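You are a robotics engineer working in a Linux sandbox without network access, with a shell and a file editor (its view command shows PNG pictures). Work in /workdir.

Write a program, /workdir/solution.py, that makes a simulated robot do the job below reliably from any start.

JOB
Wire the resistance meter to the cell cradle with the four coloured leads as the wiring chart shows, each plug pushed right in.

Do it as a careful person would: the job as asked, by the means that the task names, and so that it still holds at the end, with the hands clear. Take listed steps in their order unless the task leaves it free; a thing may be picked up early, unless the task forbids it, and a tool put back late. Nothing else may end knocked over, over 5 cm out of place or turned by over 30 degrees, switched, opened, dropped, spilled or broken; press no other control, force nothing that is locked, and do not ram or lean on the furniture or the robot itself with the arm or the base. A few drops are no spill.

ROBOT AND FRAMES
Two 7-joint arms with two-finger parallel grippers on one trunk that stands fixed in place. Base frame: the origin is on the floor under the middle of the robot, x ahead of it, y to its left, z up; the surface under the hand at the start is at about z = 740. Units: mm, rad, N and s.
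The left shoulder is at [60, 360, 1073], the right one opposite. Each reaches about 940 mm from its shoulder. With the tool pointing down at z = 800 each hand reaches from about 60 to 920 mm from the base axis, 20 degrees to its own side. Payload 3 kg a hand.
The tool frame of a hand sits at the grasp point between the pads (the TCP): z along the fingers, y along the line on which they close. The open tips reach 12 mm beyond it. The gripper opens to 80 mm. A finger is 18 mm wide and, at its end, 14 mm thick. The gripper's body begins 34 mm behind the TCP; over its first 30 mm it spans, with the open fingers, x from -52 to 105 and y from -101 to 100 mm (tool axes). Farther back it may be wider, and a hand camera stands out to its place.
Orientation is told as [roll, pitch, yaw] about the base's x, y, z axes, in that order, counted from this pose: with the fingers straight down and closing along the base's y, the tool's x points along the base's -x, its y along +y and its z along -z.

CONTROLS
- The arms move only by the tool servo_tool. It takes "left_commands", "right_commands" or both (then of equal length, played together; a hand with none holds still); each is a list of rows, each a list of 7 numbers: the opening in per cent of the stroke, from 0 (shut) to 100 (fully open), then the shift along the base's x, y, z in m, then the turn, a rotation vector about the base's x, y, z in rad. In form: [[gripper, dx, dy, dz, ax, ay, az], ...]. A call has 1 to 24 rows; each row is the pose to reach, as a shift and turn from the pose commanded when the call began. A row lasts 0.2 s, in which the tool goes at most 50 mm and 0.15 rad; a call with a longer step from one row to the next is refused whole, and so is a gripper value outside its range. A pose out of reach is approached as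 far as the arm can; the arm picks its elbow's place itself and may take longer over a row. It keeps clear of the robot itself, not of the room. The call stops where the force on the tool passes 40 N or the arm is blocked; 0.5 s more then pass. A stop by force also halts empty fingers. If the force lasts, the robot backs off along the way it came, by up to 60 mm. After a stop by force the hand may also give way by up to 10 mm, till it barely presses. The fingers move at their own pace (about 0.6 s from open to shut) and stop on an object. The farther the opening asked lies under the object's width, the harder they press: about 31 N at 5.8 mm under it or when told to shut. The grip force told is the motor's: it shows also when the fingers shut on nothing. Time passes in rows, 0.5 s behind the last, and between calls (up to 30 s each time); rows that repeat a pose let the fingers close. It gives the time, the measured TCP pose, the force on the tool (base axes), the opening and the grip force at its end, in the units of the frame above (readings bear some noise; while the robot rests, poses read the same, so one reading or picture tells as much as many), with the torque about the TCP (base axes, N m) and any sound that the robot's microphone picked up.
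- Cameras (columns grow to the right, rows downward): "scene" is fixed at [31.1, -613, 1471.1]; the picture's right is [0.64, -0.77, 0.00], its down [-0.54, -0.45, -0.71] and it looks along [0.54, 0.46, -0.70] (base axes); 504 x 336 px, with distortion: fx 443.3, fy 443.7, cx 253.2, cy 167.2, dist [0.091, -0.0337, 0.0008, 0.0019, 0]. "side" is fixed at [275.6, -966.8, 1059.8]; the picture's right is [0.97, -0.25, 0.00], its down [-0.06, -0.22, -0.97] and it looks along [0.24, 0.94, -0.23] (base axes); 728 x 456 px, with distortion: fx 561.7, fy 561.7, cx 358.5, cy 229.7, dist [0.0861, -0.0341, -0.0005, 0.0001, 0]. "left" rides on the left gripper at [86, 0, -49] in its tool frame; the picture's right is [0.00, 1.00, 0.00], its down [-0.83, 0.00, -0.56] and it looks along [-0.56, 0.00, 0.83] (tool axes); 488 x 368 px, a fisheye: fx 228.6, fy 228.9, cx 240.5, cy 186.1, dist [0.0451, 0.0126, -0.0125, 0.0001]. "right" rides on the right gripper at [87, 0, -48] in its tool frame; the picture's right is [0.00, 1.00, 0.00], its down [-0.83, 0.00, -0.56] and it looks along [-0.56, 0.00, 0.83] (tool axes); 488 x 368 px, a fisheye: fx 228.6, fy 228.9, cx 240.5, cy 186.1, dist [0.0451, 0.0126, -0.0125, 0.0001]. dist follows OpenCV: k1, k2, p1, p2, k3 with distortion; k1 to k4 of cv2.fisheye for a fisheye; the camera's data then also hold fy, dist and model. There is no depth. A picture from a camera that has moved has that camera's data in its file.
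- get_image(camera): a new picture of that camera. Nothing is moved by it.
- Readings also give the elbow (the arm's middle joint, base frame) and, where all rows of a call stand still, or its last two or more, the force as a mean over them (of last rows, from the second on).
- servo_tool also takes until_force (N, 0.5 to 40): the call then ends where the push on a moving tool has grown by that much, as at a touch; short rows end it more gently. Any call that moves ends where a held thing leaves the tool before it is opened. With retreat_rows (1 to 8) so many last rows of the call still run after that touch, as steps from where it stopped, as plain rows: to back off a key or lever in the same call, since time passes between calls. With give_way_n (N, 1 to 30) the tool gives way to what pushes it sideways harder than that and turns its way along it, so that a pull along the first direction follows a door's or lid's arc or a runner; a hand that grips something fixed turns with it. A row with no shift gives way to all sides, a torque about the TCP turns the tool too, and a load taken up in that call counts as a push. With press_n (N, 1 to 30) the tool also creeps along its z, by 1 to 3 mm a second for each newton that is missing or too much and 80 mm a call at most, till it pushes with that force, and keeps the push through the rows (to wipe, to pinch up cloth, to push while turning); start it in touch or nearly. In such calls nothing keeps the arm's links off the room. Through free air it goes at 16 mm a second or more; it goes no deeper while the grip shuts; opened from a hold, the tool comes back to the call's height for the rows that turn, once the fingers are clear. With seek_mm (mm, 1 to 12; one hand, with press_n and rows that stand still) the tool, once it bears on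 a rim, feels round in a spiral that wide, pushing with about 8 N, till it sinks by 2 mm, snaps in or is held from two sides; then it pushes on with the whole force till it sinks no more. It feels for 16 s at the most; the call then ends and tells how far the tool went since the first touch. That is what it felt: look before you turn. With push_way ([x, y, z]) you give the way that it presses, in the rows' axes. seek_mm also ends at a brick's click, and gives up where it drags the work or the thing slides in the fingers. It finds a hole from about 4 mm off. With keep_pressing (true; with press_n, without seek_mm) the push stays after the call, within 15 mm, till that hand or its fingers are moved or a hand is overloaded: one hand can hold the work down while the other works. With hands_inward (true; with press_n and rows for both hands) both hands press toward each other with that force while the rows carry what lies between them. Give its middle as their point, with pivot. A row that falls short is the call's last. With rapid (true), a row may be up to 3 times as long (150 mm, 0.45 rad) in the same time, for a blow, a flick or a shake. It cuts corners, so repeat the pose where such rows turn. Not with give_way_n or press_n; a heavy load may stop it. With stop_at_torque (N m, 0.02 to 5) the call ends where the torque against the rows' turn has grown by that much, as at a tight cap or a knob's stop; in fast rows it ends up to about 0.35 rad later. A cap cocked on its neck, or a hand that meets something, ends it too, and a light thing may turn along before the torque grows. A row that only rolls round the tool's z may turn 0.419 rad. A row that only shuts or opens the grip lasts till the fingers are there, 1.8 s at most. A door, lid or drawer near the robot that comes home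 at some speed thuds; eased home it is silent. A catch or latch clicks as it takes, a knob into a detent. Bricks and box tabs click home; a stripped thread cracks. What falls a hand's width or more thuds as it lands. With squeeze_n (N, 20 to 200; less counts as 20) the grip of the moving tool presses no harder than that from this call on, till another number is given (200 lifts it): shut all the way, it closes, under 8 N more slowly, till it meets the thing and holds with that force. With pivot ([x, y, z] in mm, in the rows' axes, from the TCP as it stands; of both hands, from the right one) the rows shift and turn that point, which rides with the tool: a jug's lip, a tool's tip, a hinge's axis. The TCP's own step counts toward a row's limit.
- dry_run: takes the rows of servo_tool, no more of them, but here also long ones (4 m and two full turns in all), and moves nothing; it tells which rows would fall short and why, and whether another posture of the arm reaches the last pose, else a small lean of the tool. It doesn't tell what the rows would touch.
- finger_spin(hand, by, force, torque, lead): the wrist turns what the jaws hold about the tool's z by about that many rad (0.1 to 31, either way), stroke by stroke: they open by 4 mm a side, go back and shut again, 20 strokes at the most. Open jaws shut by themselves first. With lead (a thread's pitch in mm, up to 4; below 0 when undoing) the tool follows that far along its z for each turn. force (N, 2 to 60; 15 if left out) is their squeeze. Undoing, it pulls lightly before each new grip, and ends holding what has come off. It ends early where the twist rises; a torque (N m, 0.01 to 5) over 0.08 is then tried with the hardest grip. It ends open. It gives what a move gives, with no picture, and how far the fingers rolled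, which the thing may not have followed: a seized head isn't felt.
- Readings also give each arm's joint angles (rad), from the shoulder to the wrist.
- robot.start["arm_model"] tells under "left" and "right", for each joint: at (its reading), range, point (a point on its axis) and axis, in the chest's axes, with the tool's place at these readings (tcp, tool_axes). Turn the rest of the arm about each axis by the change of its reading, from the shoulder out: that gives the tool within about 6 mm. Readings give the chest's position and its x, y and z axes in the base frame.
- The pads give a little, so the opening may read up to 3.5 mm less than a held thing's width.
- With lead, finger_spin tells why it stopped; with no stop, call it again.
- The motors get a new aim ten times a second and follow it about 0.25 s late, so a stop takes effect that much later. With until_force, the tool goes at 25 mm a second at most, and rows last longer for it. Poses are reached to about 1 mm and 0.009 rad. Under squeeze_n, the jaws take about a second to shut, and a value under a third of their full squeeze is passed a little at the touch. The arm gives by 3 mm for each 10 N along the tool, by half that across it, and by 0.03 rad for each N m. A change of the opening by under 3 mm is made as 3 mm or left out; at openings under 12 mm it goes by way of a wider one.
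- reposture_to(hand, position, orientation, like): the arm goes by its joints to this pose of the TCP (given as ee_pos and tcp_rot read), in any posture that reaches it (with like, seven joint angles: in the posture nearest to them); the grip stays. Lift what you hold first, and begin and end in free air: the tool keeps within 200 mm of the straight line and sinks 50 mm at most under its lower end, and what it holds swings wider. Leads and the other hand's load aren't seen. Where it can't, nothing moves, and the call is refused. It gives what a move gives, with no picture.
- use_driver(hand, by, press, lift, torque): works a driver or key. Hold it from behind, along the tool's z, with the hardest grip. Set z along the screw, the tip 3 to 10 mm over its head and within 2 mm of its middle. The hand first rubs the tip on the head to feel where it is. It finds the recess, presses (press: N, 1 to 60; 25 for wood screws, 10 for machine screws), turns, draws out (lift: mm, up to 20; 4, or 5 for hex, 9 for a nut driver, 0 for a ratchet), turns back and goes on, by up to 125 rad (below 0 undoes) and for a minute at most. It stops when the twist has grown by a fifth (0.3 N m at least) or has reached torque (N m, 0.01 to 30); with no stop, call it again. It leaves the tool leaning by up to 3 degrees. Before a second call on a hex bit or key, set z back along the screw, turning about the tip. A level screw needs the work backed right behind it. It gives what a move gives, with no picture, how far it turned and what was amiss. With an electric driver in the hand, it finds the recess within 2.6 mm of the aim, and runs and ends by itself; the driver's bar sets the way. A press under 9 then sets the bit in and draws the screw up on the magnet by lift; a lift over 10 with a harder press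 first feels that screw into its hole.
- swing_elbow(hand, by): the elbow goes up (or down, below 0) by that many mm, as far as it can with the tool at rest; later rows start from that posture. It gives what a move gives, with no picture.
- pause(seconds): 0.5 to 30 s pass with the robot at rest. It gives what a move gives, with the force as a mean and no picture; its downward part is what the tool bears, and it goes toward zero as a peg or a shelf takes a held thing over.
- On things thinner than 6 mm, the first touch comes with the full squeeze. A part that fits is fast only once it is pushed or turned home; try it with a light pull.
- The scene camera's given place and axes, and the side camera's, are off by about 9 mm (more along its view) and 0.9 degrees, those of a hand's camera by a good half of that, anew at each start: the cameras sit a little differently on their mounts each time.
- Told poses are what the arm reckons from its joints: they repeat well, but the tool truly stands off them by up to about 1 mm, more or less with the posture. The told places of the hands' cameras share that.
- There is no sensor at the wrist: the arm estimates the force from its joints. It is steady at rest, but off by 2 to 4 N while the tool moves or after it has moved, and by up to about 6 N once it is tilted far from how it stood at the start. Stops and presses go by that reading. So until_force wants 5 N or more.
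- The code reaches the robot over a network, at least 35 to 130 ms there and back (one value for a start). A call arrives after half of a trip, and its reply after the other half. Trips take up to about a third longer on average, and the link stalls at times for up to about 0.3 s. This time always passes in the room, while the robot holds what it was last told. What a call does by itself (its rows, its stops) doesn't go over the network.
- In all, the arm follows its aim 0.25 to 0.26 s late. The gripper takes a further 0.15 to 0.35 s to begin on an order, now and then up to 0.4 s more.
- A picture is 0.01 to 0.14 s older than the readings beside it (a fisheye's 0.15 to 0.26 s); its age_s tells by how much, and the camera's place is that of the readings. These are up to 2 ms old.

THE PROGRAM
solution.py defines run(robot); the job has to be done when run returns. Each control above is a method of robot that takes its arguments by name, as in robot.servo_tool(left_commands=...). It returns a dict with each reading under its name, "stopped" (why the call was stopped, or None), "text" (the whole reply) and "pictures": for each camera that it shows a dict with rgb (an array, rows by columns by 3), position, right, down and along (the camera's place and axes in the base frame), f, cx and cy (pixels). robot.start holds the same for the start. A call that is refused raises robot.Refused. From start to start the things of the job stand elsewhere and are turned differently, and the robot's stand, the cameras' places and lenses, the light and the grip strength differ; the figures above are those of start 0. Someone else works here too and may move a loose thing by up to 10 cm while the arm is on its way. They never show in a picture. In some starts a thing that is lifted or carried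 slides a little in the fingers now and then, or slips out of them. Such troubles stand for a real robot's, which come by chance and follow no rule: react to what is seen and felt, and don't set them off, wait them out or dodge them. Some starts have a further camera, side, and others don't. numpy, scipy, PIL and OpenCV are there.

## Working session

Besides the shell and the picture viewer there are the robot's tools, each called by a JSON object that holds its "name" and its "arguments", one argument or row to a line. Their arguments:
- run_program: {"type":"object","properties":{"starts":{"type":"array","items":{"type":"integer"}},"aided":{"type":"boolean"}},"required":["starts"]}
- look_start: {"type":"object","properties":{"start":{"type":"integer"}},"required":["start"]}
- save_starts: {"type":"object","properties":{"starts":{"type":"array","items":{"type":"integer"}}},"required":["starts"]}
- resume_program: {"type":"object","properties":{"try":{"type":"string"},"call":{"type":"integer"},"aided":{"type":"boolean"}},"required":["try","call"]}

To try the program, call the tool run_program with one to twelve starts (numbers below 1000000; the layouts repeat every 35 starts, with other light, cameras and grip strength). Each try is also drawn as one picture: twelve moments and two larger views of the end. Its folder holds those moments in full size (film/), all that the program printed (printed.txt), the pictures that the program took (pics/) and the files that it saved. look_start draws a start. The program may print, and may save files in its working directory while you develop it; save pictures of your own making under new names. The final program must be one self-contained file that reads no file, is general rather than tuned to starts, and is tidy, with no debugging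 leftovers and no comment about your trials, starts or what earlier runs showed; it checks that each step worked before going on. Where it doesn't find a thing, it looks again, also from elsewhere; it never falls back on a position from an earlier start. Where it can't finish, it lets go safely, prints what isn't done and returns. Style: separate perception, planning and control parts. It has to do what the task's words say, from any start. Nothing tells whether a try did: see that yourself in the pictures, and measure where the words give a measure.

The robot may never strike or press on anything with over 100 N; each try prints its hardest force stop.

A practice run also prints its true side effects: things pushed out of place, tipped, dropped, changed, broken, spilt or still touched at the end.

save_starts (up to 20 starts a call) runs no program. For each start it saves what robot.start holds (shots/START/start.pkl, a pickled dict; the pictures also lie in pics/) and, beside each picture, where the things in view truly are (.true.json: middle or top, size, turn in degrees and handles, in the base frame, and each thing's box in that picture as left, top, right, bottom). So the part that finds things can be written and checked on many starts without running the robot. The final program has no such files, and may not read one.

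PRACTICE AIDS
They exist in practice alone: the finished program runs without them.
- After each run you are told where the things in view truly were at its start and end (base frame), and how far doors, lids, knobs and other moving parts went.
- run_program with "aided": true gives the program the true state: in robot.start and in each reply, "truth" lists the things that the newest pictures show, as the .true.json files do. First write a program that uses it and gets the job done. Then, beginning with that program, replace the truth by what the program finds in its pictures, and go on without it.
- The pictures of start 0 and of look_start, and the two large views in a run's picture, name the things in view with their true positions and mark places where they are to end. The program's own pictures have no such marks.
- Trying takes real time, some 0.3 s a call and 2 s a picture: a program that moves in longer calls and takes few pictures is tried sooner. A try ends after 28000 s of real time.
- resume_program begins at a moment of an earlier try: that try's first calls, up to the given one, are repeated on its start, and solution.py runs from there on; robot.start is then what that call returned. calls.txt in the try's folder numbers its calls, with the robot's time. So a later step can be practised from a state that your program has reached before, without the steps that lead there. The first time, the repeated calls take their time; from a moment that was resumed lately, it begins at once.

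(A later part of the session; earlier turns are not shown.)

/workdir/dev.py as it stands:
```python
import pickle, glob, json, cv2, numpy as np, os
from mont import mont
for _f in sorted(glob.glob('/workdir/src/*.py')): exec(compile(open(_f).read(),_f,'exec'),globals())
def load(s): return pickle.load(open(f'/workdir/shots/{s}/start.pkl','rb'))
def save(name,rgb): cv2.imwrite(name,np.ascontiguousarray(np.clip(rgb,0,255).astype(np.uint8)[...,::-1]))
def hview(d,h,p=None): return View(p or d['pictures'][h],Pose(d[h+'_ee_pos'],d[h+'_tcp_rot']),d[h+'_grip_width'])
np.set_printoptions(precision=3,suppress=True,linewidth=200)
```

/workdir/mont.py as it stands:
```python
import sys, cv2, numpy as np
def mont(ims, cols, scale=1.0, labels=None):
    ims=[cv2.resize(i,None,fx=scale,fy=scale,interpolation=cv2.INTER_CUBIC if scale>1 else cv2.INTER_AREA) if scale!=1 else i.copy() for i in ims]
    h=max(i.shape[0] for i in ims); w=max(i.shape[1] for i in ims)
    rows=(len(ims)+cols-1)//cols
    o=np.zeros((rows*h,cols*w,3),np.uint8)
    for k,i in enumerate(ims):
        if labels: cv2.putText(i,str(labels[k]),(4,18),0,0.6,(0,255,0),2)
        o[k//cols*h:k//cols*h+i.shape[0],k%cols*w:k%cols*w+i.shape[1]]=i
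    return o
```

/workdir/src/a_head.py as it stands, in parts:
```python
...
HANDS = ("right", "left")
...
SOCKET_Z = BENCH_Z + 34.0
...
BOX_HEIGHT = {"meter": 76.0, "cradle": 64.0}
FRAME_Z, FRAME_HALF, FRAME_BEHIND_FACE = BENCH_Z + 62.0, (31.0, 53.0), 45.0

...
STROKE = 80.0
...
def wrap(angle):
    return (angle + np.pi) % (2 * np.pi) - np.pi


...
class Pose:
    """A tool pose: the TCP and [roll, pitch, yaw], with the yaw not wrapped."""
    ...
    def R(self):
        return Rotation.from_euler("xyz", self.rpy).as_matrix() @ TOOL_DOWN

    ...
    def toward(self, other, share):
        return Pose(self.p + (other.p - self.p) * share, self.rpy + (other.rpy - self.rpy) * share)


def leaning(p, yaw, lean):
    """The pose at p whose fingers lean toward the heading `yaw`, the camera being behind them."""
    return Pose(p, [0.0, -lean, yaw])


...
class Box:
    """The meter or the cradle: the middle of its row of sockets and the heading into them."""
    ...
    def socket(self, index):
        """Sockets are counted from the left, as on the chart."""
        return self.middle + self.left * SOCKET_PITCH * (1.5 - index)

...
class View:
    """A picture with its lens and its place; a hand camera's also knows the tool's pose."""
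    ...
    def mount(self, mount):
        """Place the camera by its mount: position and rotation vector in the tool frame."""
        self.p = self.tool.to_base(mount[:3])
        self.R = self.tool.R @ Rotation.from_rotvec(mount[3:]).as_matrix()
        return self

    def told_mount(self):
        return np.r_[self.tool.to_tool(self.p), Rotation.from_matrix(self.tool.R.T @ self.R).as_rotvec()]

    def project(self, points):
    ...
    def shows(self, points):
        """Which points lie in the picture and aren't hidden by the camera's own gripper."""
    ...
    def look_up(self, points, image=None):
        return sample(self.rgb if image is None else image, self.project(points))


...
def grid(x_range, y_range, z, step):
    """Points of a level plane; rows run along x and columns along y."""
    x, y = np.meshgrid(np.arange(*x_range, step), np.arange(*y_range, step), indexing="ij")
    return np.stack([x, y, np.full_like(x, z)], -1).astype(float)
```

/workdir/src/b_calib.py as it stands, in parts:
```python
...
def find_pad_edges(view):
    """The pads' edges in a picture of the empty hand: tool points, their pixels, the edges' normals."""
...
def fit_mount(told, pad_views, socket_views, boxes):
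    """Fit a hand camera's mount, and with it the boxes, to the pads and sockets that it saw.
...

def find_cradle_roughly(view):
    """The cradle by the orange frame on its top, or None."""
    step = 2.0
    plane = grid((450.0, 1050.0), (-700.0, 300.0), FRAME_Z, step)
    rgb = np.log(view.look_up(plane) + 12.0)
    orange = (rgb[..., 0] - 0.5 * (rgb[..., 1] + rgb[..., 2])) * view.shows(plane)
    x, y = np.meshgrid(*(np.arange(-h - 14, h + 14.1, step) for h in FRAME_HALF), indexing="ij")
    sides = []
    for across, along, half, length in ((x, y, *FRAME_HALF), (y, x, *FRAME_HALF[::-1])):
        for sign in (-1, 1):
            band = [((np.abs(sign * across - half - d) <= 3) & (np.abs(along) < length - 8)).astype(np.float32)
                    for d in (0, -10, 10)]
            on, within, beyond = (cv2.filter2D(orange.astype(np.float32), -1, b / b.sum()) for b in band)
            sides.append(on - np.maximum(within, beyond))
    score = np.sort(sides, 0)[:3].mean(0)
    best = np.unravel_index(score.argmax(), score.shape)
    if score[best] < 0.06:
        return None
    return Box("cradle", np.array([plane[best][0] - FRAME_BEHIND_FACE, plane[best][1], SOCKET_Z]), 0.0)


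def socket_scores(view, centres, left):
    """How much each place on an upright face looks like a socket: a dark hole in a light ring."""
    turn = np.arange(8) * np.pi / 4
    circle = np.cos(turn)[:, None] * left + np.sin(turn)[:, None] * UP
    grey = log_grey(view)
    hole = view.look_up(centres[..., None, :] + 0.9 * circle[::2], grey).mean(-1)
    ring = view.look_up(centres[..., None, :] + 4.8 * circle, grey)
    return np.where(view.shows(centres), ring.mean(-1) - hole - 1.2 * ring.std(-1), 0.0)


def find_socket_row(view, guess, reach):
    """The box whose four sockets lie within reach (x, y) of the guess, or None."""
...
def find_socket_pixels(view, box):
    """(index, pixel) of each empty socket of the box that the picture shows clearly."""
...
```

View /workdir/v/a.png

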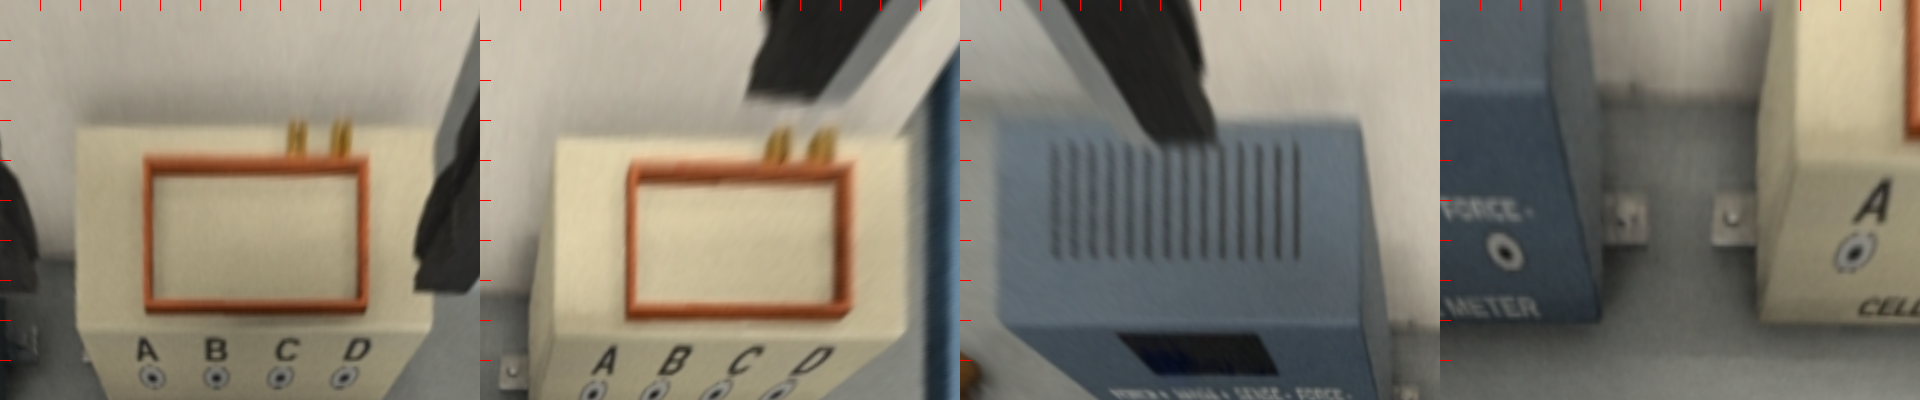

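```bash
cd /workdir; python3 - <<'E'
import re
s=open('src/a_head.py').read()
s=s.replace("BENCH_Z + 62.0, (31.0, 53.0), 45.0","BENCH_Z + 63.0, (35.0, 53.0), 47.0")
open('src/a_head.py','w').write(s)
s=open('src/b_calib.py').read()
a=s.index('def find_cradle_roughly'); b=s.index('def socket_scores')
s=s[:a]+'''def frame_scores(view, plane, step):
    """How much each place of a level plane looks like the middle of the orange frame on the cradle."""
    rgb = np.log(view.look_up(plane) + 12.0)
    orange = ((rgb[..., 0] - 0.5 * (rgb[..., 1] + rgb[..., 2])) * view.shows(plane)).astype(np.float32)
    x, y = np.meshgrid(*(np.arange(-h - 13, h + 13.1, step) for h in FRAME_HALF), indexing="ij")
    sides = []
    for across, along, half, length in ((x, y, *FRAME_HALF), (y, x, *FRAME_HALF[::-1])):
        for sign in (-1, 1):
            bands = [((np.abs(sign * across - half - d) <= 3) & (np.abs(along) < length - 8)).astype(np.float32)
                     for d in (0, -10, 10)]
            on, within, beyond = (cv2.filter2D(orange, -1, b / b.sum(), borderType=cv2.BORDER_CONSTANT)
                                  for b in bands)
            sides.append(np.where(within < 0.4, on - np.maximum(within, beyond), 0.0))
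    return np.clip(np.sort(sides, 0)[:3].mean(0), 0.0, 0.25)


def find_cradle_roughly(views):
    """The cradle where the views agree on its frame, or None."""
    step = 2.0
    plane = grid((450.0, 1050.0), (-700.0, 300.0), FRAME_Z, step)
    scores = [frame_scores(view, plane, step) for view in views]
    agreed = sum(ndimage.maximum_filter(score, 31) for score in scores)
    total = np.where(agreed > 0.8 * agreed.max(),
                     sum(score * (0.2 if view.tool is None else 1.0) for view, score in zip(views, scores)), 0.0)
    if agreed.max() < 0.1:
        return None
    x, y, _ = plane[np.unravel_index(total.argmax(), total.shape)]
    return Box("cradle", np.array([x - FRAME_BEHIND_FACE, y, SOCKET_Z]), 0.0)


'''+s[b:]
open('src/b_calib.py','w').write(s)
E
cat > src/f_arm.py <<'E'

# ======================================================================= control

class Setback(Exception):
    """A step didn't work; the job looks afresh and goes on."""


class Arm:
    """One arm with its gripper and its camera."""

    def __init__(self, rig, hand):
        self.rig, self.hand = rig, hand
        self.yaw = 0.0
        self.grip = 100.0 * self.opening / STROKE
        self.told_mount = self.mount = View(rig.start_pictures[hand], self.pose, self.opening).told_mount()

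    def reading(self, name):
        return self.rig.readings[f"{self.hand}_{name}"]

    @property
    def pose(self):
        roll, pitch, yaw = self.reading("tcp_rot")
        return Pose(self.reading("ee_pos"), [roll, pitch, self.yaw + wrap(yaw - self.yaw)])

    @property
    def opening(self):
        return float(self.reading("grip_width"))

    @property
    def force(self):
        return np.array(self.reading("ft_force"), float)

    def look(self):
        picture = self.rig.robot.get_image(camera=self.hand)["pictures"][self.hand]
        return View(picture, self.pose, self.opening).mount(self.mount)

    def rows_to(self, poses):
        now = self.pose
        return [[self.grip, *((pose.p - now.p) / 1000), *Rotation.from_matrix(pose.R @ now.R.T).as_rotvec()]
                for pose in poses]

    def play(self, rows, **options):
        rows = [[float(value) for value in row] for row in rows]
        return self.rig.call("servo_tool", **{f"{self.hand}_commands": rows}, **options)

    def follow(self, waypoints, step=40.0, turn=0.13):
        """Go through the waypoints in straight lines; a stop or a shortfall is a setback."""
        poses, last = [], self.pose
        for target in waypoints:
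            count = max(np.linalg.norm(target.p - last.p) / step, np.linalg.norm(target.rpy - last.rpy) / turn)
            count = int(np.ceil(count + 1e-6))
            poses += [last.toward(target, (i + 1) / count) for i in range(count)]
            last = target
        for part in np.array_split(np.array(poses, object), -(-len(poses) // 22)):
            rows = self.rows_to(part)
            reply = self.play(rows + rows[-1:])
            self.yaw = part[-1].rpy[2] if not reply["stopped"] else self.nearest_yaw(part)
            if reply["stopped"]:
                raise Setback(f"the {self.hand} arm was stopped: {reply['stopped']}")
            if np.linalg.norm(self.pose.p - part[-1].p) > 8 or np.abs(self.pose.rpy - part[-1].rpy).max() > 0.08:
                raise Setback(f"the {self.hand} arm fell short")

    def nearest_yaw(self, poses):
        yaw = self.reading("tcp_rot")[2]
        return min((pose.rpy[2] for pose in poses), key=lambda y: abs(wrap(y - yaw)))

    def settle(self, target, within=0.5, tries=3):
        """Take out what is left of the way to a pose that is all but reached."""
        for _ in range(tries):
            if np.linalg.norm(self.pose.p - target.p) < within and np.abs(self.pose.rpy - target.rpy).max() < 0.012:
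                return
            self.follow([target])

    def open_to(self, opening):
        self.grip = 100.0 * opening / STROKE
        self.play([[self.grip, 0, 0, 0, 0, 0, 0]] * 2)


class Rig:
    """The robot with its newest readings."""

    def __init__(self, robot):
        self.robot, self.readings = robot, dict(robot.start)
        self.start_pictures = robot.start["pictures"]
        self.sounds = []
        self.arms = {hand: Arm(self, hand) for hand in HANDS}

    def call(self, control, **arguments):
        reply = getattr(self.robot, control)(**arguments)
        self.readings.update(reply)
        if reply.get("heard"):
            self.sounds.append(str(reply["heard"]))
        return reply

E
cat > devtail.py <<'E'


# ---- dev logging
import pickle as _pk
class _Spy:
    def __init__(s, robot):
        s._r = robot; s.start = robot.start; s.Refused = robot.Refused; s.log = [('start', {}, robot.start)]
    def __getattr__(s, name):
        f = getattr(s._r, name)
        def g(**kw):
            r = f(**kw); s.log.append((name, kw, r)); return r
        return g
_run = run
def run(robot):
    global SPY
    SPY = _Spy(robot)
    try: _run(SPY)
    finally: _pk.dump(SPY.log, open('log.pkl', 'wb'))
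E
cat > exp_survey.py <<'E'
def run(robot):
    rig=Rig(robot); R=rig.arms['right']; L=rig.arms['left']
    views=[]
    for arm in (R,L):
        v=View(rig.start_pictures[arm.hand],arm.pose,arm.opening)
        arm.mount,_=fit_mount(arm.told_mount,[(v,find_pad_edges(v))],[],{}); views.append(v.mount(arm.mount))
    views+=[View(p) for n,p in rig.start_pictures.items() if n not in HANDS]
    c=find_cradle_roughly(views); print(c)
    L.follow([leaning([400,400,1080],0,0)])
    x,y,_=c.middle
    for dy in (-50,290):
        R.follow([leaning([x-136,y+dy,945],0,-0.35)]); R.look()
    R.follow([leaning([x-55,y+110,1060],0,0.6)]); R.look()
    R.follow([leaning([x-75,y+128,900],0,0.3)]); v=R.look(); V=[v]
    B={'cradle':find_socket_row(v,c,(40,30)),'meter':find_socket_row(v,Box('meter',c.middle+[0,257,0],0),(40,60))}; print(B)
    for n,seq in (('meter',((40,880,0),(45,820,0.3))),('cradle',((45,820,0.3),(40,880,0)))):
        b=B[n]
        for back,z,lean in seq:
            R.follow([leaning(b.middle-b.inward*back+[0,0,z-774],b.yaw,lean)]); V.append(R.look())
    pads=[(v,find_pad_edges(v)) for v in V]
    for it in range(2):
        obs=[(v,n,i,uv) for v in V for n,b in B.items() for i,uv in find_socket_pixels(v,b) if np.linalg.norm(v.p-b.socket(i))<280]
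        R.mount,B=fit_mount(R.told_mount,pads,obs,B)
        for v in V: v.mount(R.mount)
    print(len(obs),R.mount-R.told_mount,B,np.array([v.project(B[n].socket(i))-uv for v,n,i,uv in obs]).std(0))
    if EXTRA:
        b=B['cradle']
        for back,dy,z,yaw,lean in [(70,40,850,-0.8,0.2),(70,60,850,-1.4,0.0),(70,-40,850,0.8,0.2),(70,-60,850,1.4,0),(60,0,830,0,0.45),(20,0,900,0,-0.3)]:
            R.follow([leaning(b.middle+[-back,dy,z-774],yaw,lean)]); R.look()
EXTRA=True
E
cat src/a_head.py src/b_calib.py src/f_arm.py exp_survey.py devtail.py > solution.py
cat > t8.py <<'E'
from dev import *
for s in range(35):
    d=load(s); out=[]
    for h in HANDS:
        v=hview(d,h); m,_=fit_mount(v.told_mount(),[(v,find_pad_edges(v))],[],{}); out.append(v.mount(m))
    for c in ('scene','side'): out.append(View(d['pictures'][c]))
    print(s,find_cradle_roughly(out).middle[:2],find_cradle_roughly(out[:3]).middle[:2],end=' | ')
E
python3 t8.py
```

```text
0 [ 631. -328.] [ 631. -330.] | 1 [ 781. -336.] [ 781. -336.] | 2 [ 781. -278.] [ 781. -278.] | 3 [ 731. -280.] [ 731. -280.] | 4 [ 729. -278.] [ 729. -278.] | 5 [ 731. -330.] [ 731. -330.] | 6 [ 629. -276.] [ 629. -276.] | 7 [ 729. -280.] [ 729. -280.] | 8 [ 781. -282.] [ 781. -282.] | 9 [ 785. -378.] [ 785. -378.] | 10 [ 731. -278.] [ 731. -278.] | 11 [ 633. -280.] [ 631. -282.] | 12 [ 631. -278.] [ 631. -278.] | 13 [ 681. -280.] [ 681. -280.] | 14 [ 727. -378.] [ 727. -378.] | 15 [ 737. -278.] [ 737. -278.] | 16 [ 791. -378.] [ 791. -378.] | 17 [ 679. -328.] [ 679. -328.] | 18 [ 681. -278.] [ 681. -278.] | 19 [ 685. -324.] [ 679. -336.] | 20 [ 781. -330.] [ 781. -330.] | 21 [ 681. -278.] [ 681. -278.] | 22 [ 633. -282.] [ 633. -282.] | 23 [ 783. -332.] [ 783. -332.] | 24 [ 733. -280.] [ 733. -280.] | 25 [ 757. -274.] [ 757.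 -274.] | 26 [ 679. -280.] [ 679. -280.] | 27 [ 777. -276.] [ 777. -276.] | 28 [ 775. -280.] [ 775. -280.] | 29 [ 677. -280.] [ 677. -280.] | 30 [ 779. -380.] [ 779. -380.] | 31 [ 777. -278.] [ 785. -274.] | 32 [ 739. -330.] [ 739. -330.] | 33 [ 679. -278.] [ 677. -278.] | 34 [ 729. -332.] [ 729. -332.] | 
```

```bash
cd /workdir; sed -i 's/find_socket_row(v,c,(40,30))/find_socket_row(v,c,(60,50))/; s/0),(40,60))/0),(60,60))/' exp_survey.py; cat src/a_head.py src/b_calib.py src/f_arm.py exp_survey.py devtail.py > solution.py
```

```text
(no output)
```

{"name": "run_program", "arguments": {
  "starts": [0,2,9,16,18,25],
  "aided": true
}}

```text
start 0: the program ran to its end; ended at 36 s after 29 calls; force stops 0; side effects: none; picture: runs/008_start0/film.png
truly, at the start (base frame, mm): red lead middle [516.0, -161.0, 743.0]; red plug middle [516.0, 73.0, 746.0], turned 180.0 degrees; red plug middle [513.0, -396.0, 746.0], turned 177.0 degrees; yellow lead middle [492.0, -240.0, 743.0]; yellow plug middle [485.0, -6.0, 746.0], turned -4.0 degrees; yellow plug middle [501.0, -473.0, 746.0], turned -178.0 degrees; blue lead middle [567.0, -211.0, 743.0]; blue plug middle [560.0, 24.0, 746.0], turned 2.0 degrees; blue plug middle [578.0, -444.0, 746.0], turned -178.0 degrees; black lead middle [429.0, -167.0, 743.0]; black plug middle [427.0, 67.0, 746.0], turned 1.0 degrees; black plug middle [435.0, -400.0, 746.0], turned -179.0 degrees; red tape gun middle [559.0, 214.0, 769.0], turned 10.0 degrees
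truly, at the end (base frame, mm): red lead middle [516.0, -161.0, 743.0]; red plug middle [516.0, 73.0, 746.0], turned 180.0 degrees; red plug middle [513.0, -396.0, 746.0], turned 177.0 degrees; yellow lead middle [492.0, -240.0, 743.0]; yellow plug middle [485.0, -6.0, 746.0], turned -4.0 degrees; yellow plug middle [501.0, -473.0, 746.0], turned -178.0 degrees; blue lead middle [567.0, -211.0, 743.0]; blue plug middle [560.0, 24.0, 746.0], turned 2.0 degrees; blue plug middle [578.0, -444.0, 746.0], turned -178.0 degrees; black lead middle [429.0, -167.0, 743.0]; black plug middle [427.0, 67.0, 746.0], turned 1.0 degrees; black plug middle [435.0, -400.0, 746.0], turned -179.0 degrees; wiring chart middle [842.0, -223.0, 919.0], turned -92.0 degrees; brown carton back bottom flap middle [433.0, 445.0, 751.0], turned to 0.0 degrees (shut 90.0, open 0.0); brown carton right bottom flap middle [437.0, 415.0, 744.0], turned to -0.0 degrees (shut 90.0, open 0.0); brown carton back wall middle [520.0, 445.0, 751.0], turned to 178.0 degrees (shut 90.0, open 0.0)
truly, parts that move: brown carton back bottom flap turns from 90 (shut) to 0 (open) degrees: 0 at the start, 0 to 0 on the way, 0 at the end; brown carton right bottom flap turns from 90 (shut) to 0 (open) degrees: -0 at the start, -0 to -0 on the way, -0 at the end; brown carton back wall turns from 90 (shut) to 0 (open) degrees: 178 at the start, 178 to 178 on the way, 178 at the end; brown carton right wall turns from 90 (shut) to 0 (open) degrees: 2 at the start, 2 to 2 on the way, 2 at the end
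Box(name='cradle', middle=array([ 631., -328.,  774.]), yaw=0.0)
{'cradle': Box(name='cradle', middle=array([ 636., -329.,  774.]), yaw=np.float64(-0.04000000000000009)), 'meter': Box(name='meter', middle=array([634., -72., 774.]), yaw=np.float64(-0.0200000000000001))}
25 [-8.08518982e+00  1.52100871e+00 -2.81363962e+00 -8.94133537e-03
 -7.36695669e-03 -2.90414275e-03] {'cradle': Box(name='cradle', middle=array([ 633.78446439, -327.50728648,  774.48228805]), yaw=np.float64(0.0024340406587888266)), 'meter': Box(name='meter', middle=array([633.79980742, -71.64348459, 774.22921698]), yaw=np.float64(-0.0013730274471593384))} [0.36033556 0.30631181]

start 2: the program ran to its end; ended at 37 s after 29 calls; force stops 0; side effects: none; picture: runs/008_start2/film.png
truly, at the start (base frame, mm): red lead middle [656.0, -158.0, 743.0]; red plug middle [670.0, 75.0, 746.0], turned 177.0 degrees; red plug middle [642.0, -392.0, 746.0], turned 177.0 degrees; yellow lead middle [571.0, -180.0, 743.0]; yellow plug middle [574.0, 54.0, 746.0], turned -180.0 degrees; yellow plug middle [570.0, -414.0, 746.0], turned 180.0 degrees; blue lead middle [765.0, -109.0, 743.0]; blue plug middle [772.0, 126.0, 746.0], turned -2.0 degrees; blue plug middle [761.0, -342.0, 746.0], turned 179.0 degrees; black lead middle [603.0, -158.0, 743.0]; black plug middle [605.0, 76.0, 746.0], turned 0.0 degrees; black plug middle [605.0, -392.0, 746.0], turned -180.0 degrees; red tape gun middle [709.0, 264.0, 769.0], turned 10.0 degrees
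truly, at the end (base frame, mm): red lead middle [656.0, -158.0, 743.0]; red plug middle [670.0, 75.0, 746.0], turned 177.0 degrees; red plug middle [642.0, -392.0, 746.0], turned 177.0 degrees; yellow lead middle [571.0, -180.0, 743.0]; yellow plug middle [574.0, 54.0, 746.0], turned -180.0 degrees; yellow plug middle [570.0, -414.0, 746.0], turned 180.0 degrees; blue lead middle [765.0, -109.0, 743.0]; blue plug middle [772.0, 126.0, 746.0], turned -2.0 degrees; blue plug middle [761.0, -342.0, 746.0], turned 179.0 degrees; black lead middle [603.0, -158.0, 743.0]; black plug middle [605.0, 76.0, 746.0], turned 0.0 degrees; black plug middle [605.0, -392.0, 746.0], turned -180.0 degrees; wiring chart middle [992.0, -150.0, 919.0], turned -90.0 degrees; brown carton back bottom flap middle [583.0, 495.0, 751.0], turned to 0.0 degrees (shut 90.0, open 0.0); brown carton right bottom flap middle [587.0, 465.0, 744.0], turned to -0.0 degrees (shut 90.0, open 0.0); scrap tray middle [630.0, -635.0, 755.0], turned -87.0 degrees
truly, parts that move: brown carton back bottom flap turns from 90 (shut) to 0 (open) degrees: 0 at the start, 0 to 0 on the way, 0 at the end; brown carton right bottom flap turns from 90 (shut) to 0 (open) degrees: -0 at the start, -0 to -0 on the way, -0 at the end; brown carton right wall turns from 90 (shut) to 0 (open) degrees: 2 at the start, 2 to 2 on the way, 2 at the end; brown carton back wall turns from 90 (shut) to 0 (open) degrees: 178 at the start, 178 to 178 on the way, 178 at the end
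Box(name='cradle', middle=array([ 781., -278.,  774.]), yaw=0.0)
{'cradle': Box(name='cradle', middle=array([ 782., -276.,  774.]), yaw=np.float64(-0.04000000000000009)), 'meter': Box(name='meter', middle=array([783., -23., 774.]), yaw=np.float64(-0.04000000000000009))}
24 [ 5.28279083e+00  2.71722815e+00 -3.85980315e+00  1.05954983e-04
 -4.70389579e-04 -1.39139303e-03] {'cradle': Box(name='cradle', middle=array([ 783.68399399, -277.34843755,  773.89770904]), yaw=np.float64(0.003273206441622502)), 'meter': Box(name='meter', middle=array([783.92539047, -21.35897635, 773.59734428]), yaw=np.float64(-0.0037686764513661947))} [0.60388608 0.4544761 ]

start 9: the program crashed; ended at 1 s after 1 calls; force stops 0; side effects: none; picture: runs/008_start9/film.png
truly, at the start (base frame, mm): red lead middle [652.0, -214.0, 743.0]; red plug middle [640.0, 19.0, 746.0], turned -177.0 degrees; red plug middle [663.0, -448.0, 746.0], turned -177.0 degrees; yellow lead middle [565.0, -214.0, 743.0]; yellow plug middle [560.0, 21.0, 746.0], turned -178.0 degrees; yellow plug middle [571.0, -447.0, 746.0], turned -179.0 degrees; blue lead middle [689.0, -285.0, 743.0]; blue plug middle [690.0, -50.0, 746.0], turned 0.0 degrees; blue plug middle [691.0, -518.0, 746.0], turned -180.0 degrees; black lead middle [604.0, -298.0, 743.0]; black plug middle [598.0, -64.0, 746.0], turned 2.0 degrees; black plug middle [613.0, -532.0, 746.0], turned -178.0 degrees
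truly, at the end (base frame, mm): red lead middle [652.0, -214.0, 743.0]; red plug middle [640.0, 19.0, 746.0], turned -177.0 degrees; red plug middle [663.0, -448.0, 746.0], turned -177.0 degrees; yellow lead middle [565.0, -214.0, 743.0]; yellow plug middle [560.0, 21.0, 746.0], turned -178.0 degrees; yellow plug middle [571.0, -447.0, 746.0], turned -179.0 degrees; blue lead middle [689.0, -285.0, 743.0]; blue plug middle [690.0, -50.0, 746.0], turned 0.0 degrees; blue plug middle [691.0, -518.0, 746.0], turned -180.0 degrees; black lead middle [604.0, -298.0, 743.0]; black plug middle [598.0, -64.0, 746.0], turned 2.0 degrees; black plug middle [613.0, -532.0, 746.0], turned -178.0 degrees
Box(name='cradle', middle=array([ 785., -378.,  774.]), yaw=0.0)
Traceback (most recent call last):
  File "solution.py", line 496, in run
    try: _run(SPY)
         ~~~~^^^^^
  File "solution.py", line 458, in run
    L.follow([leaning([400,400,1080],0,0)])
    ~~~~~~~~^^^^^^^^^^^^^^^^^^^^^^^^^^^^^^^
  File "solution.py", line 411, in follow
    reply = self.play(rows + rows[-1:])
  File "solution.py", line 399, in play
    return self.rig.call("servo_tool", **{f"{self.hand}_commands": rows}, **options)
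           ~~~~~~~~~~~~~^^^^^^^^^^^^^^^^^^^^^^^^^^^^^^^^^^^^^^^^^^^^^^^^^^^^^^^^^^^^
  File "solution.py", line 444, in call
    reply = getattr(self.robot, control)(**arguments)
  File "solution.py", line 490, in g
    r = f(**kw); s.log.append((name, kw, r)); return r
Refused: 100.12499999999999 is not a number from 0 to 100

start 16: the program ran to its end; ended at 39 s after 29 calls; force stops 0; side effects: none; picture: runs/008_start16/film.png
truly, at the start (base frame, mm): red lead middle [758.0, -218.0, 743.0]; red plug middle [754.0, 16.0, 746.0], turned -179.0 degrees; red plug middle [762.0, -452.0, 746.0], turned -179.0 degrees; yellow lead middle [546.0, -272.0, 743.0]; yellow plug middle [548.0, -38.0, 746.0], turned -179.0 degrees; yellow plug middle [545.0, -506.0, 746.0], turned 180.0 degrees; blue lead middle [681.0, -287.0, 743.0]; blue plug middle [689.0, -53.0, 746.0], turned -2.0 degrees; blue plug middle [677.0, -520.0, 746.0], turned 179.0 degrees; black lead middle [603.0, -248.0, 743.0]; black plug middle [603.0, -14.0, 746.0], turned 0.0 degrees; black plug middle [608.0, -482.0, 746.0], turned -179.0 degrees
truly, at the end (base frame, mm): red lead middle [758.0, -218.0, 743.0]; red plug middle [754.0, 16.0, 746.0], turned -179.0 degrees; red plug middle [762.0, -452.0, 746.0], turned -179.0 degrees; yellow lead middle [546.0, -272.0, 743.0]; yellow plug middle [548.0, -38.0, 746.0], turned -179.0 degrees; yellow plug middle [545.0, -506.0, 746.0], turned 180.0 degrees; blue lead middle [681.0, -287.0, 743.0]; blue plug middle [689.0, -53.0, 746.0], turned -2.0 degrees; blue plug middle [677.0, -520.0, 746.0], turned 179.0 degrees; black lead middle [603.0, -248.0, 743.0]; black plug middle [603.0, -14.0, 746.0], turned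 0.0 degrees; black plug middle [608.0, -482.0, 746.0], turned -179.0 degrees; wiring chart middle [993.0, -269.0, 919.0], turned -91.0 degrees; brown carton back bottom flap middle [584.0, 395.0, 751.0], turned to 0.0 degrees (shut 90.0, open 0.0); brown carton right bottom flap middle [587.0, 365.0, 744.0], turned to -0.0 degrees (shut 90.0, open 0.0); scrap tray middle [630.0, -735.0, 755.0], turned -87.0 degrees
truly, parts that move: brown carton back bottom flap turns from 90 (shut) to 0 (open) degrees: 0 at the start, 0 to 0 on the way, 0 at the end; brown carton right bottom flap turns from 90 (shut) to 0 (open) degrees: -0 at the start, -0 to -0 on the way, -0 at the end; brown carton front bottom flap turns from 90 (shut) to 0 (open) degrees: 0 at the start, 0 to 0 on the way, 0 at the end; brown carton left bottom flap turns from 90 (shut) to 0 (open) degrees: 0 at the start, 0 to 0 on the way, 0 at the end
Box(name='cradle', middle=array([ 791., -378.,  774.]), yaw=0.0)
{'cradle': Box(name='cradle', middle=array([ 785., -379.,  774.]), yaw=np.float64(-0.04000000000000009)), 'meter': Box(name='meter', middle=array([ 785., -124.,  774.]), yaw=np.float64(-0.0200000000000001))}
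24 [-3.90916536e+00 -1.42785172e+00 -8.31593799e+00 -1.08073988e-03
 -1.23902627e-03 -2.61672073e-03] {'cradle': Box(name='cradle', middle=array([ 784.03064621, -377.77054962,  774.34746472]), yaw=np.float64(0.003908537446172794)), 'meter': Box(name='meter', middle=array([ 783.88450025, -122.052116  ,  774.10019104]), yaw=np.float64(-0.00046907443912578976))} [0.24041871 0.23919245]

start 18: the program ran to its end; ended at 36 s after 29 calls; force stops 0; side effects: none; picture: runs/008_start18/film.png
truly, at the start (base frame, mm): red lead middle [612.0, -117.0, 743.0]; red plug middle [566.0, 110.0, 746.0], turned -169.0 degrees; red plug middle [656.0, -345.0, 746.0], turned -176.0 degrees; yellow lead middle [464.0, -156.0, 743.0]; yellow plug middle [462.0, 79.0, 746.0], turned -178.0 degrees; yellow plug middle [467.0, -389.0, 746.0], turned -179.0 degrees; blue lead middle [623.0, -105.0, 744.0]; blue plug middle [640.0, 126.0, 746.0], turned -173.0 degrees; blue plug middle [589.0, -328.0, 746.0], turned 5.0 degrees; black lead middle [519.0, -100.0, 743.0]; black plug middle [522.0, 134.0, 746.0], turned 0.0 degrees; black plug middle [520.0, -334.0, 746.0], turned 180.0 degrees; red tape gun middle [609.0, 264.0, 769.0], turned 10.0 degrees; scrap tray middle [530.0, -635.0, 755.0], turned -87.0 degrees
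truly, at the end (base frame, mm): red lead middle [612.0, -117.0, 743.0]; red plug middle [566.0, 110.0, 746.0], turned -169.0 degrees; red plug middle [656.0, -345.0, 746.0], turned -176.0 degrees; yellow lead middle [464.0, -156.0, 743.0]; yellow plug middle [462.0, 79.0, 746.0], turned -178.0 degrees; yellow plug middle [467.0, -389.0, 746.0], turned -179.0 degrees; blue lead middle [623.0, -105.0, 744.0]; blue plug middle [640.0, 126.0, 746.0], turned -173.0 degrees; blue plug middle [589.0, -328.0, 746.0], turned 5.0 degrees; black lead middle [519.0, -100.0, 743.0]; black plug middle [522.0, 134.0, 746.0], turned 0.0 degrees; black plug middle [520.0, -334.0, 746.0], turned 180.0 degrees; wiring chart middle [900.0, -139.0, 919.0], turned -90.0 degrees; brown carton back bottom flap middle [483.0, 495.0, 751.0], turned to 0.0 degrees (shut 90.0, open 0.0); brown carton right bottom flap middle [487.0, 465.0, 744.0], turned to -0.0 degrees (shut 90.0, open 0.0); brown carton right wall middle [570.0, 465.0, 744.0], turned to 2.0 degrees (shut 90.0, open 0.0)
truly, parts that move: brown carton back bottom flap turns from 90 (shut) to 0 (open) degrees: 0 at the start, 0 to 0 on the way, 0 at the end; brown carton right bottom flap turns from 90 (shut) to 0 (open) degrees: -0 at the start, -0 to -0 on the way, -0 at the end; brown carton right wall turns from 90 (shut) to 0 (open) degrees: 2 at the start, 2 to 2 on the way, 2 at the end; brown carton back wall turns from 90 (shut) to 0 (open) degrees: 178 at the start, 178 to 178 on the way, 178 at the end
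Box(name='cradle', middle=array([ 681., -278.,  774.]), yaw=0.0)
{'cradle': Box(name='cradle', middle=array([ 685., -279.,  774.]), yaw=np.float64(-0.0200000000000001)), 'meter': Box(name='meter', middle=array([684., -23., 774.]), yaw=np.float64(-0.0200000000000001))}
24 [ 4.43538700e+00 -1.86762567e+00  2.86451587e-01  1.04025255e-03
 -1.97712706e-04 -1.13118923e-03] {'cradle': Box(name='cradle', middle=array([ 683.80518089, -277.18028798,  774.7705067 ]), yaw=np.float64(0.004356304174036746)), 'meter': Box(name='meter', middle=array([683.69469227, -21.56443031, 774.46531737]), yaw=np.float64(-0.0007526187843682298))} [0.27166466 0.20815014]

start 25: the program crashed; ended at 1 s after 1 calls; force stops 0; side effects: none; picture: runs/008_start25/film.png
truly, at the start (base frame, mm): red lead middle [607.0, -166.0, 743.0]; red plug middle [603.0, 68.0, 746.0], turned -179.0 degrees; red plug middle [611.0, -400.0, 746.0], turned -179.0 degrees; yellow lead middle [495.0, -160.0, 743.0]; yellow plug middle [499.0, 75.0, 746.0], turned -180.0 degrees; yellow plug middle [492.0, -393.0, 746.0], turned 179.0 degrees; blue lead middle [675.0, -153.0, 743.0]; blue plug middle [703.0, 80.0, 746.0], turned -7.0 degrees; blue plug middle [650.0, -384.0, 746.0], turned 174.0 degrees; black lead middle [564.0, -161.0, 743.0]; black plug middle [555.0, 73.0, 746.0], turned 3.0 degrees; black plug middle [578.0, -394.0, 746.0], turned -177.0 degrees; red tape gun middle [659.0, 264.0, 769.0], turned 10.0 degrees; scrap tray middle [580.0, -635.0, 755.0], turned -87.0 degrees
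truly, at the end (base frame, mm): red lead middle [607.0, -166.0, 743.0]; red plug middle [603.0, 68.0, 746.0], turned -179.0 degrees; red plug middle [611.0, -400.0, 746.0], turned -179.0 degrees; yellow lead middle [495.0, -160.0, 743.0]; yellow plug middle [499.0, 75.0, 746.0], turned -180.0 degrees; yellow plug middle [492.0, -393.0, 746.0], turned 179.0 degrees; blue lead middle [675.0, -153.0, 743.0]; blue plug middle [703.0, 80.0, 746.0], turned -7.0 degrees; blue plug middle [650.0, -384.0, 746.0], turned 174.0 degrees; black lead middle [564.0, -161.0, 743.0]; black plug middle [555.0, 73.0, 746.0], turned 3.0 degrees; black plug middle [578.0, -394.0, 746.0], turned -177.0 degrees; red tape gun middle [659.0, 264.0, 769.0], turned 10.0 degrees; scrap tray middle [580.0, -635.0, 755.0], turned -87.0 degrees
Box(name='cradle', middle=array([ 757., -274.,  774.]), yaw=0.0)
Traceback (most recent call last):
  File "solution.py", line 496, in run
    try: _run(SPY)
         ~~~~^^^^^
  File "solution.py", line 458, in run
    L.follow([leaning([400,400,1080],0,0)])
    ~~~~~~~~^^^^^^^^^^^^^^^^^^^^^^^^^^^^^^^
  File "solution.py", line 411, in follow
    reply = self.play(rows + rows[-1:])
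  File "solution.py", line 399, in play
    return self.rig.call("servo_tool", **{f"{self.hand}_commands": rows}, **options)
           ~~~~~~~~~~~~~^^^^^^^^^^^^^^^^^^^^^^^^^^^^^^^^^^^^^^^^^^^^^^^^^^^^^^^^^^^^
  File "solution.py", line 444, in call
    reply = getattr(self.robot, control)(**arguments)
  File "solution.py", line 490, in g
    r = f(**kw); s.log.append((name, kw, r)); return r
Refused: 100.12499999999999 is not a number from 0 to 100
```

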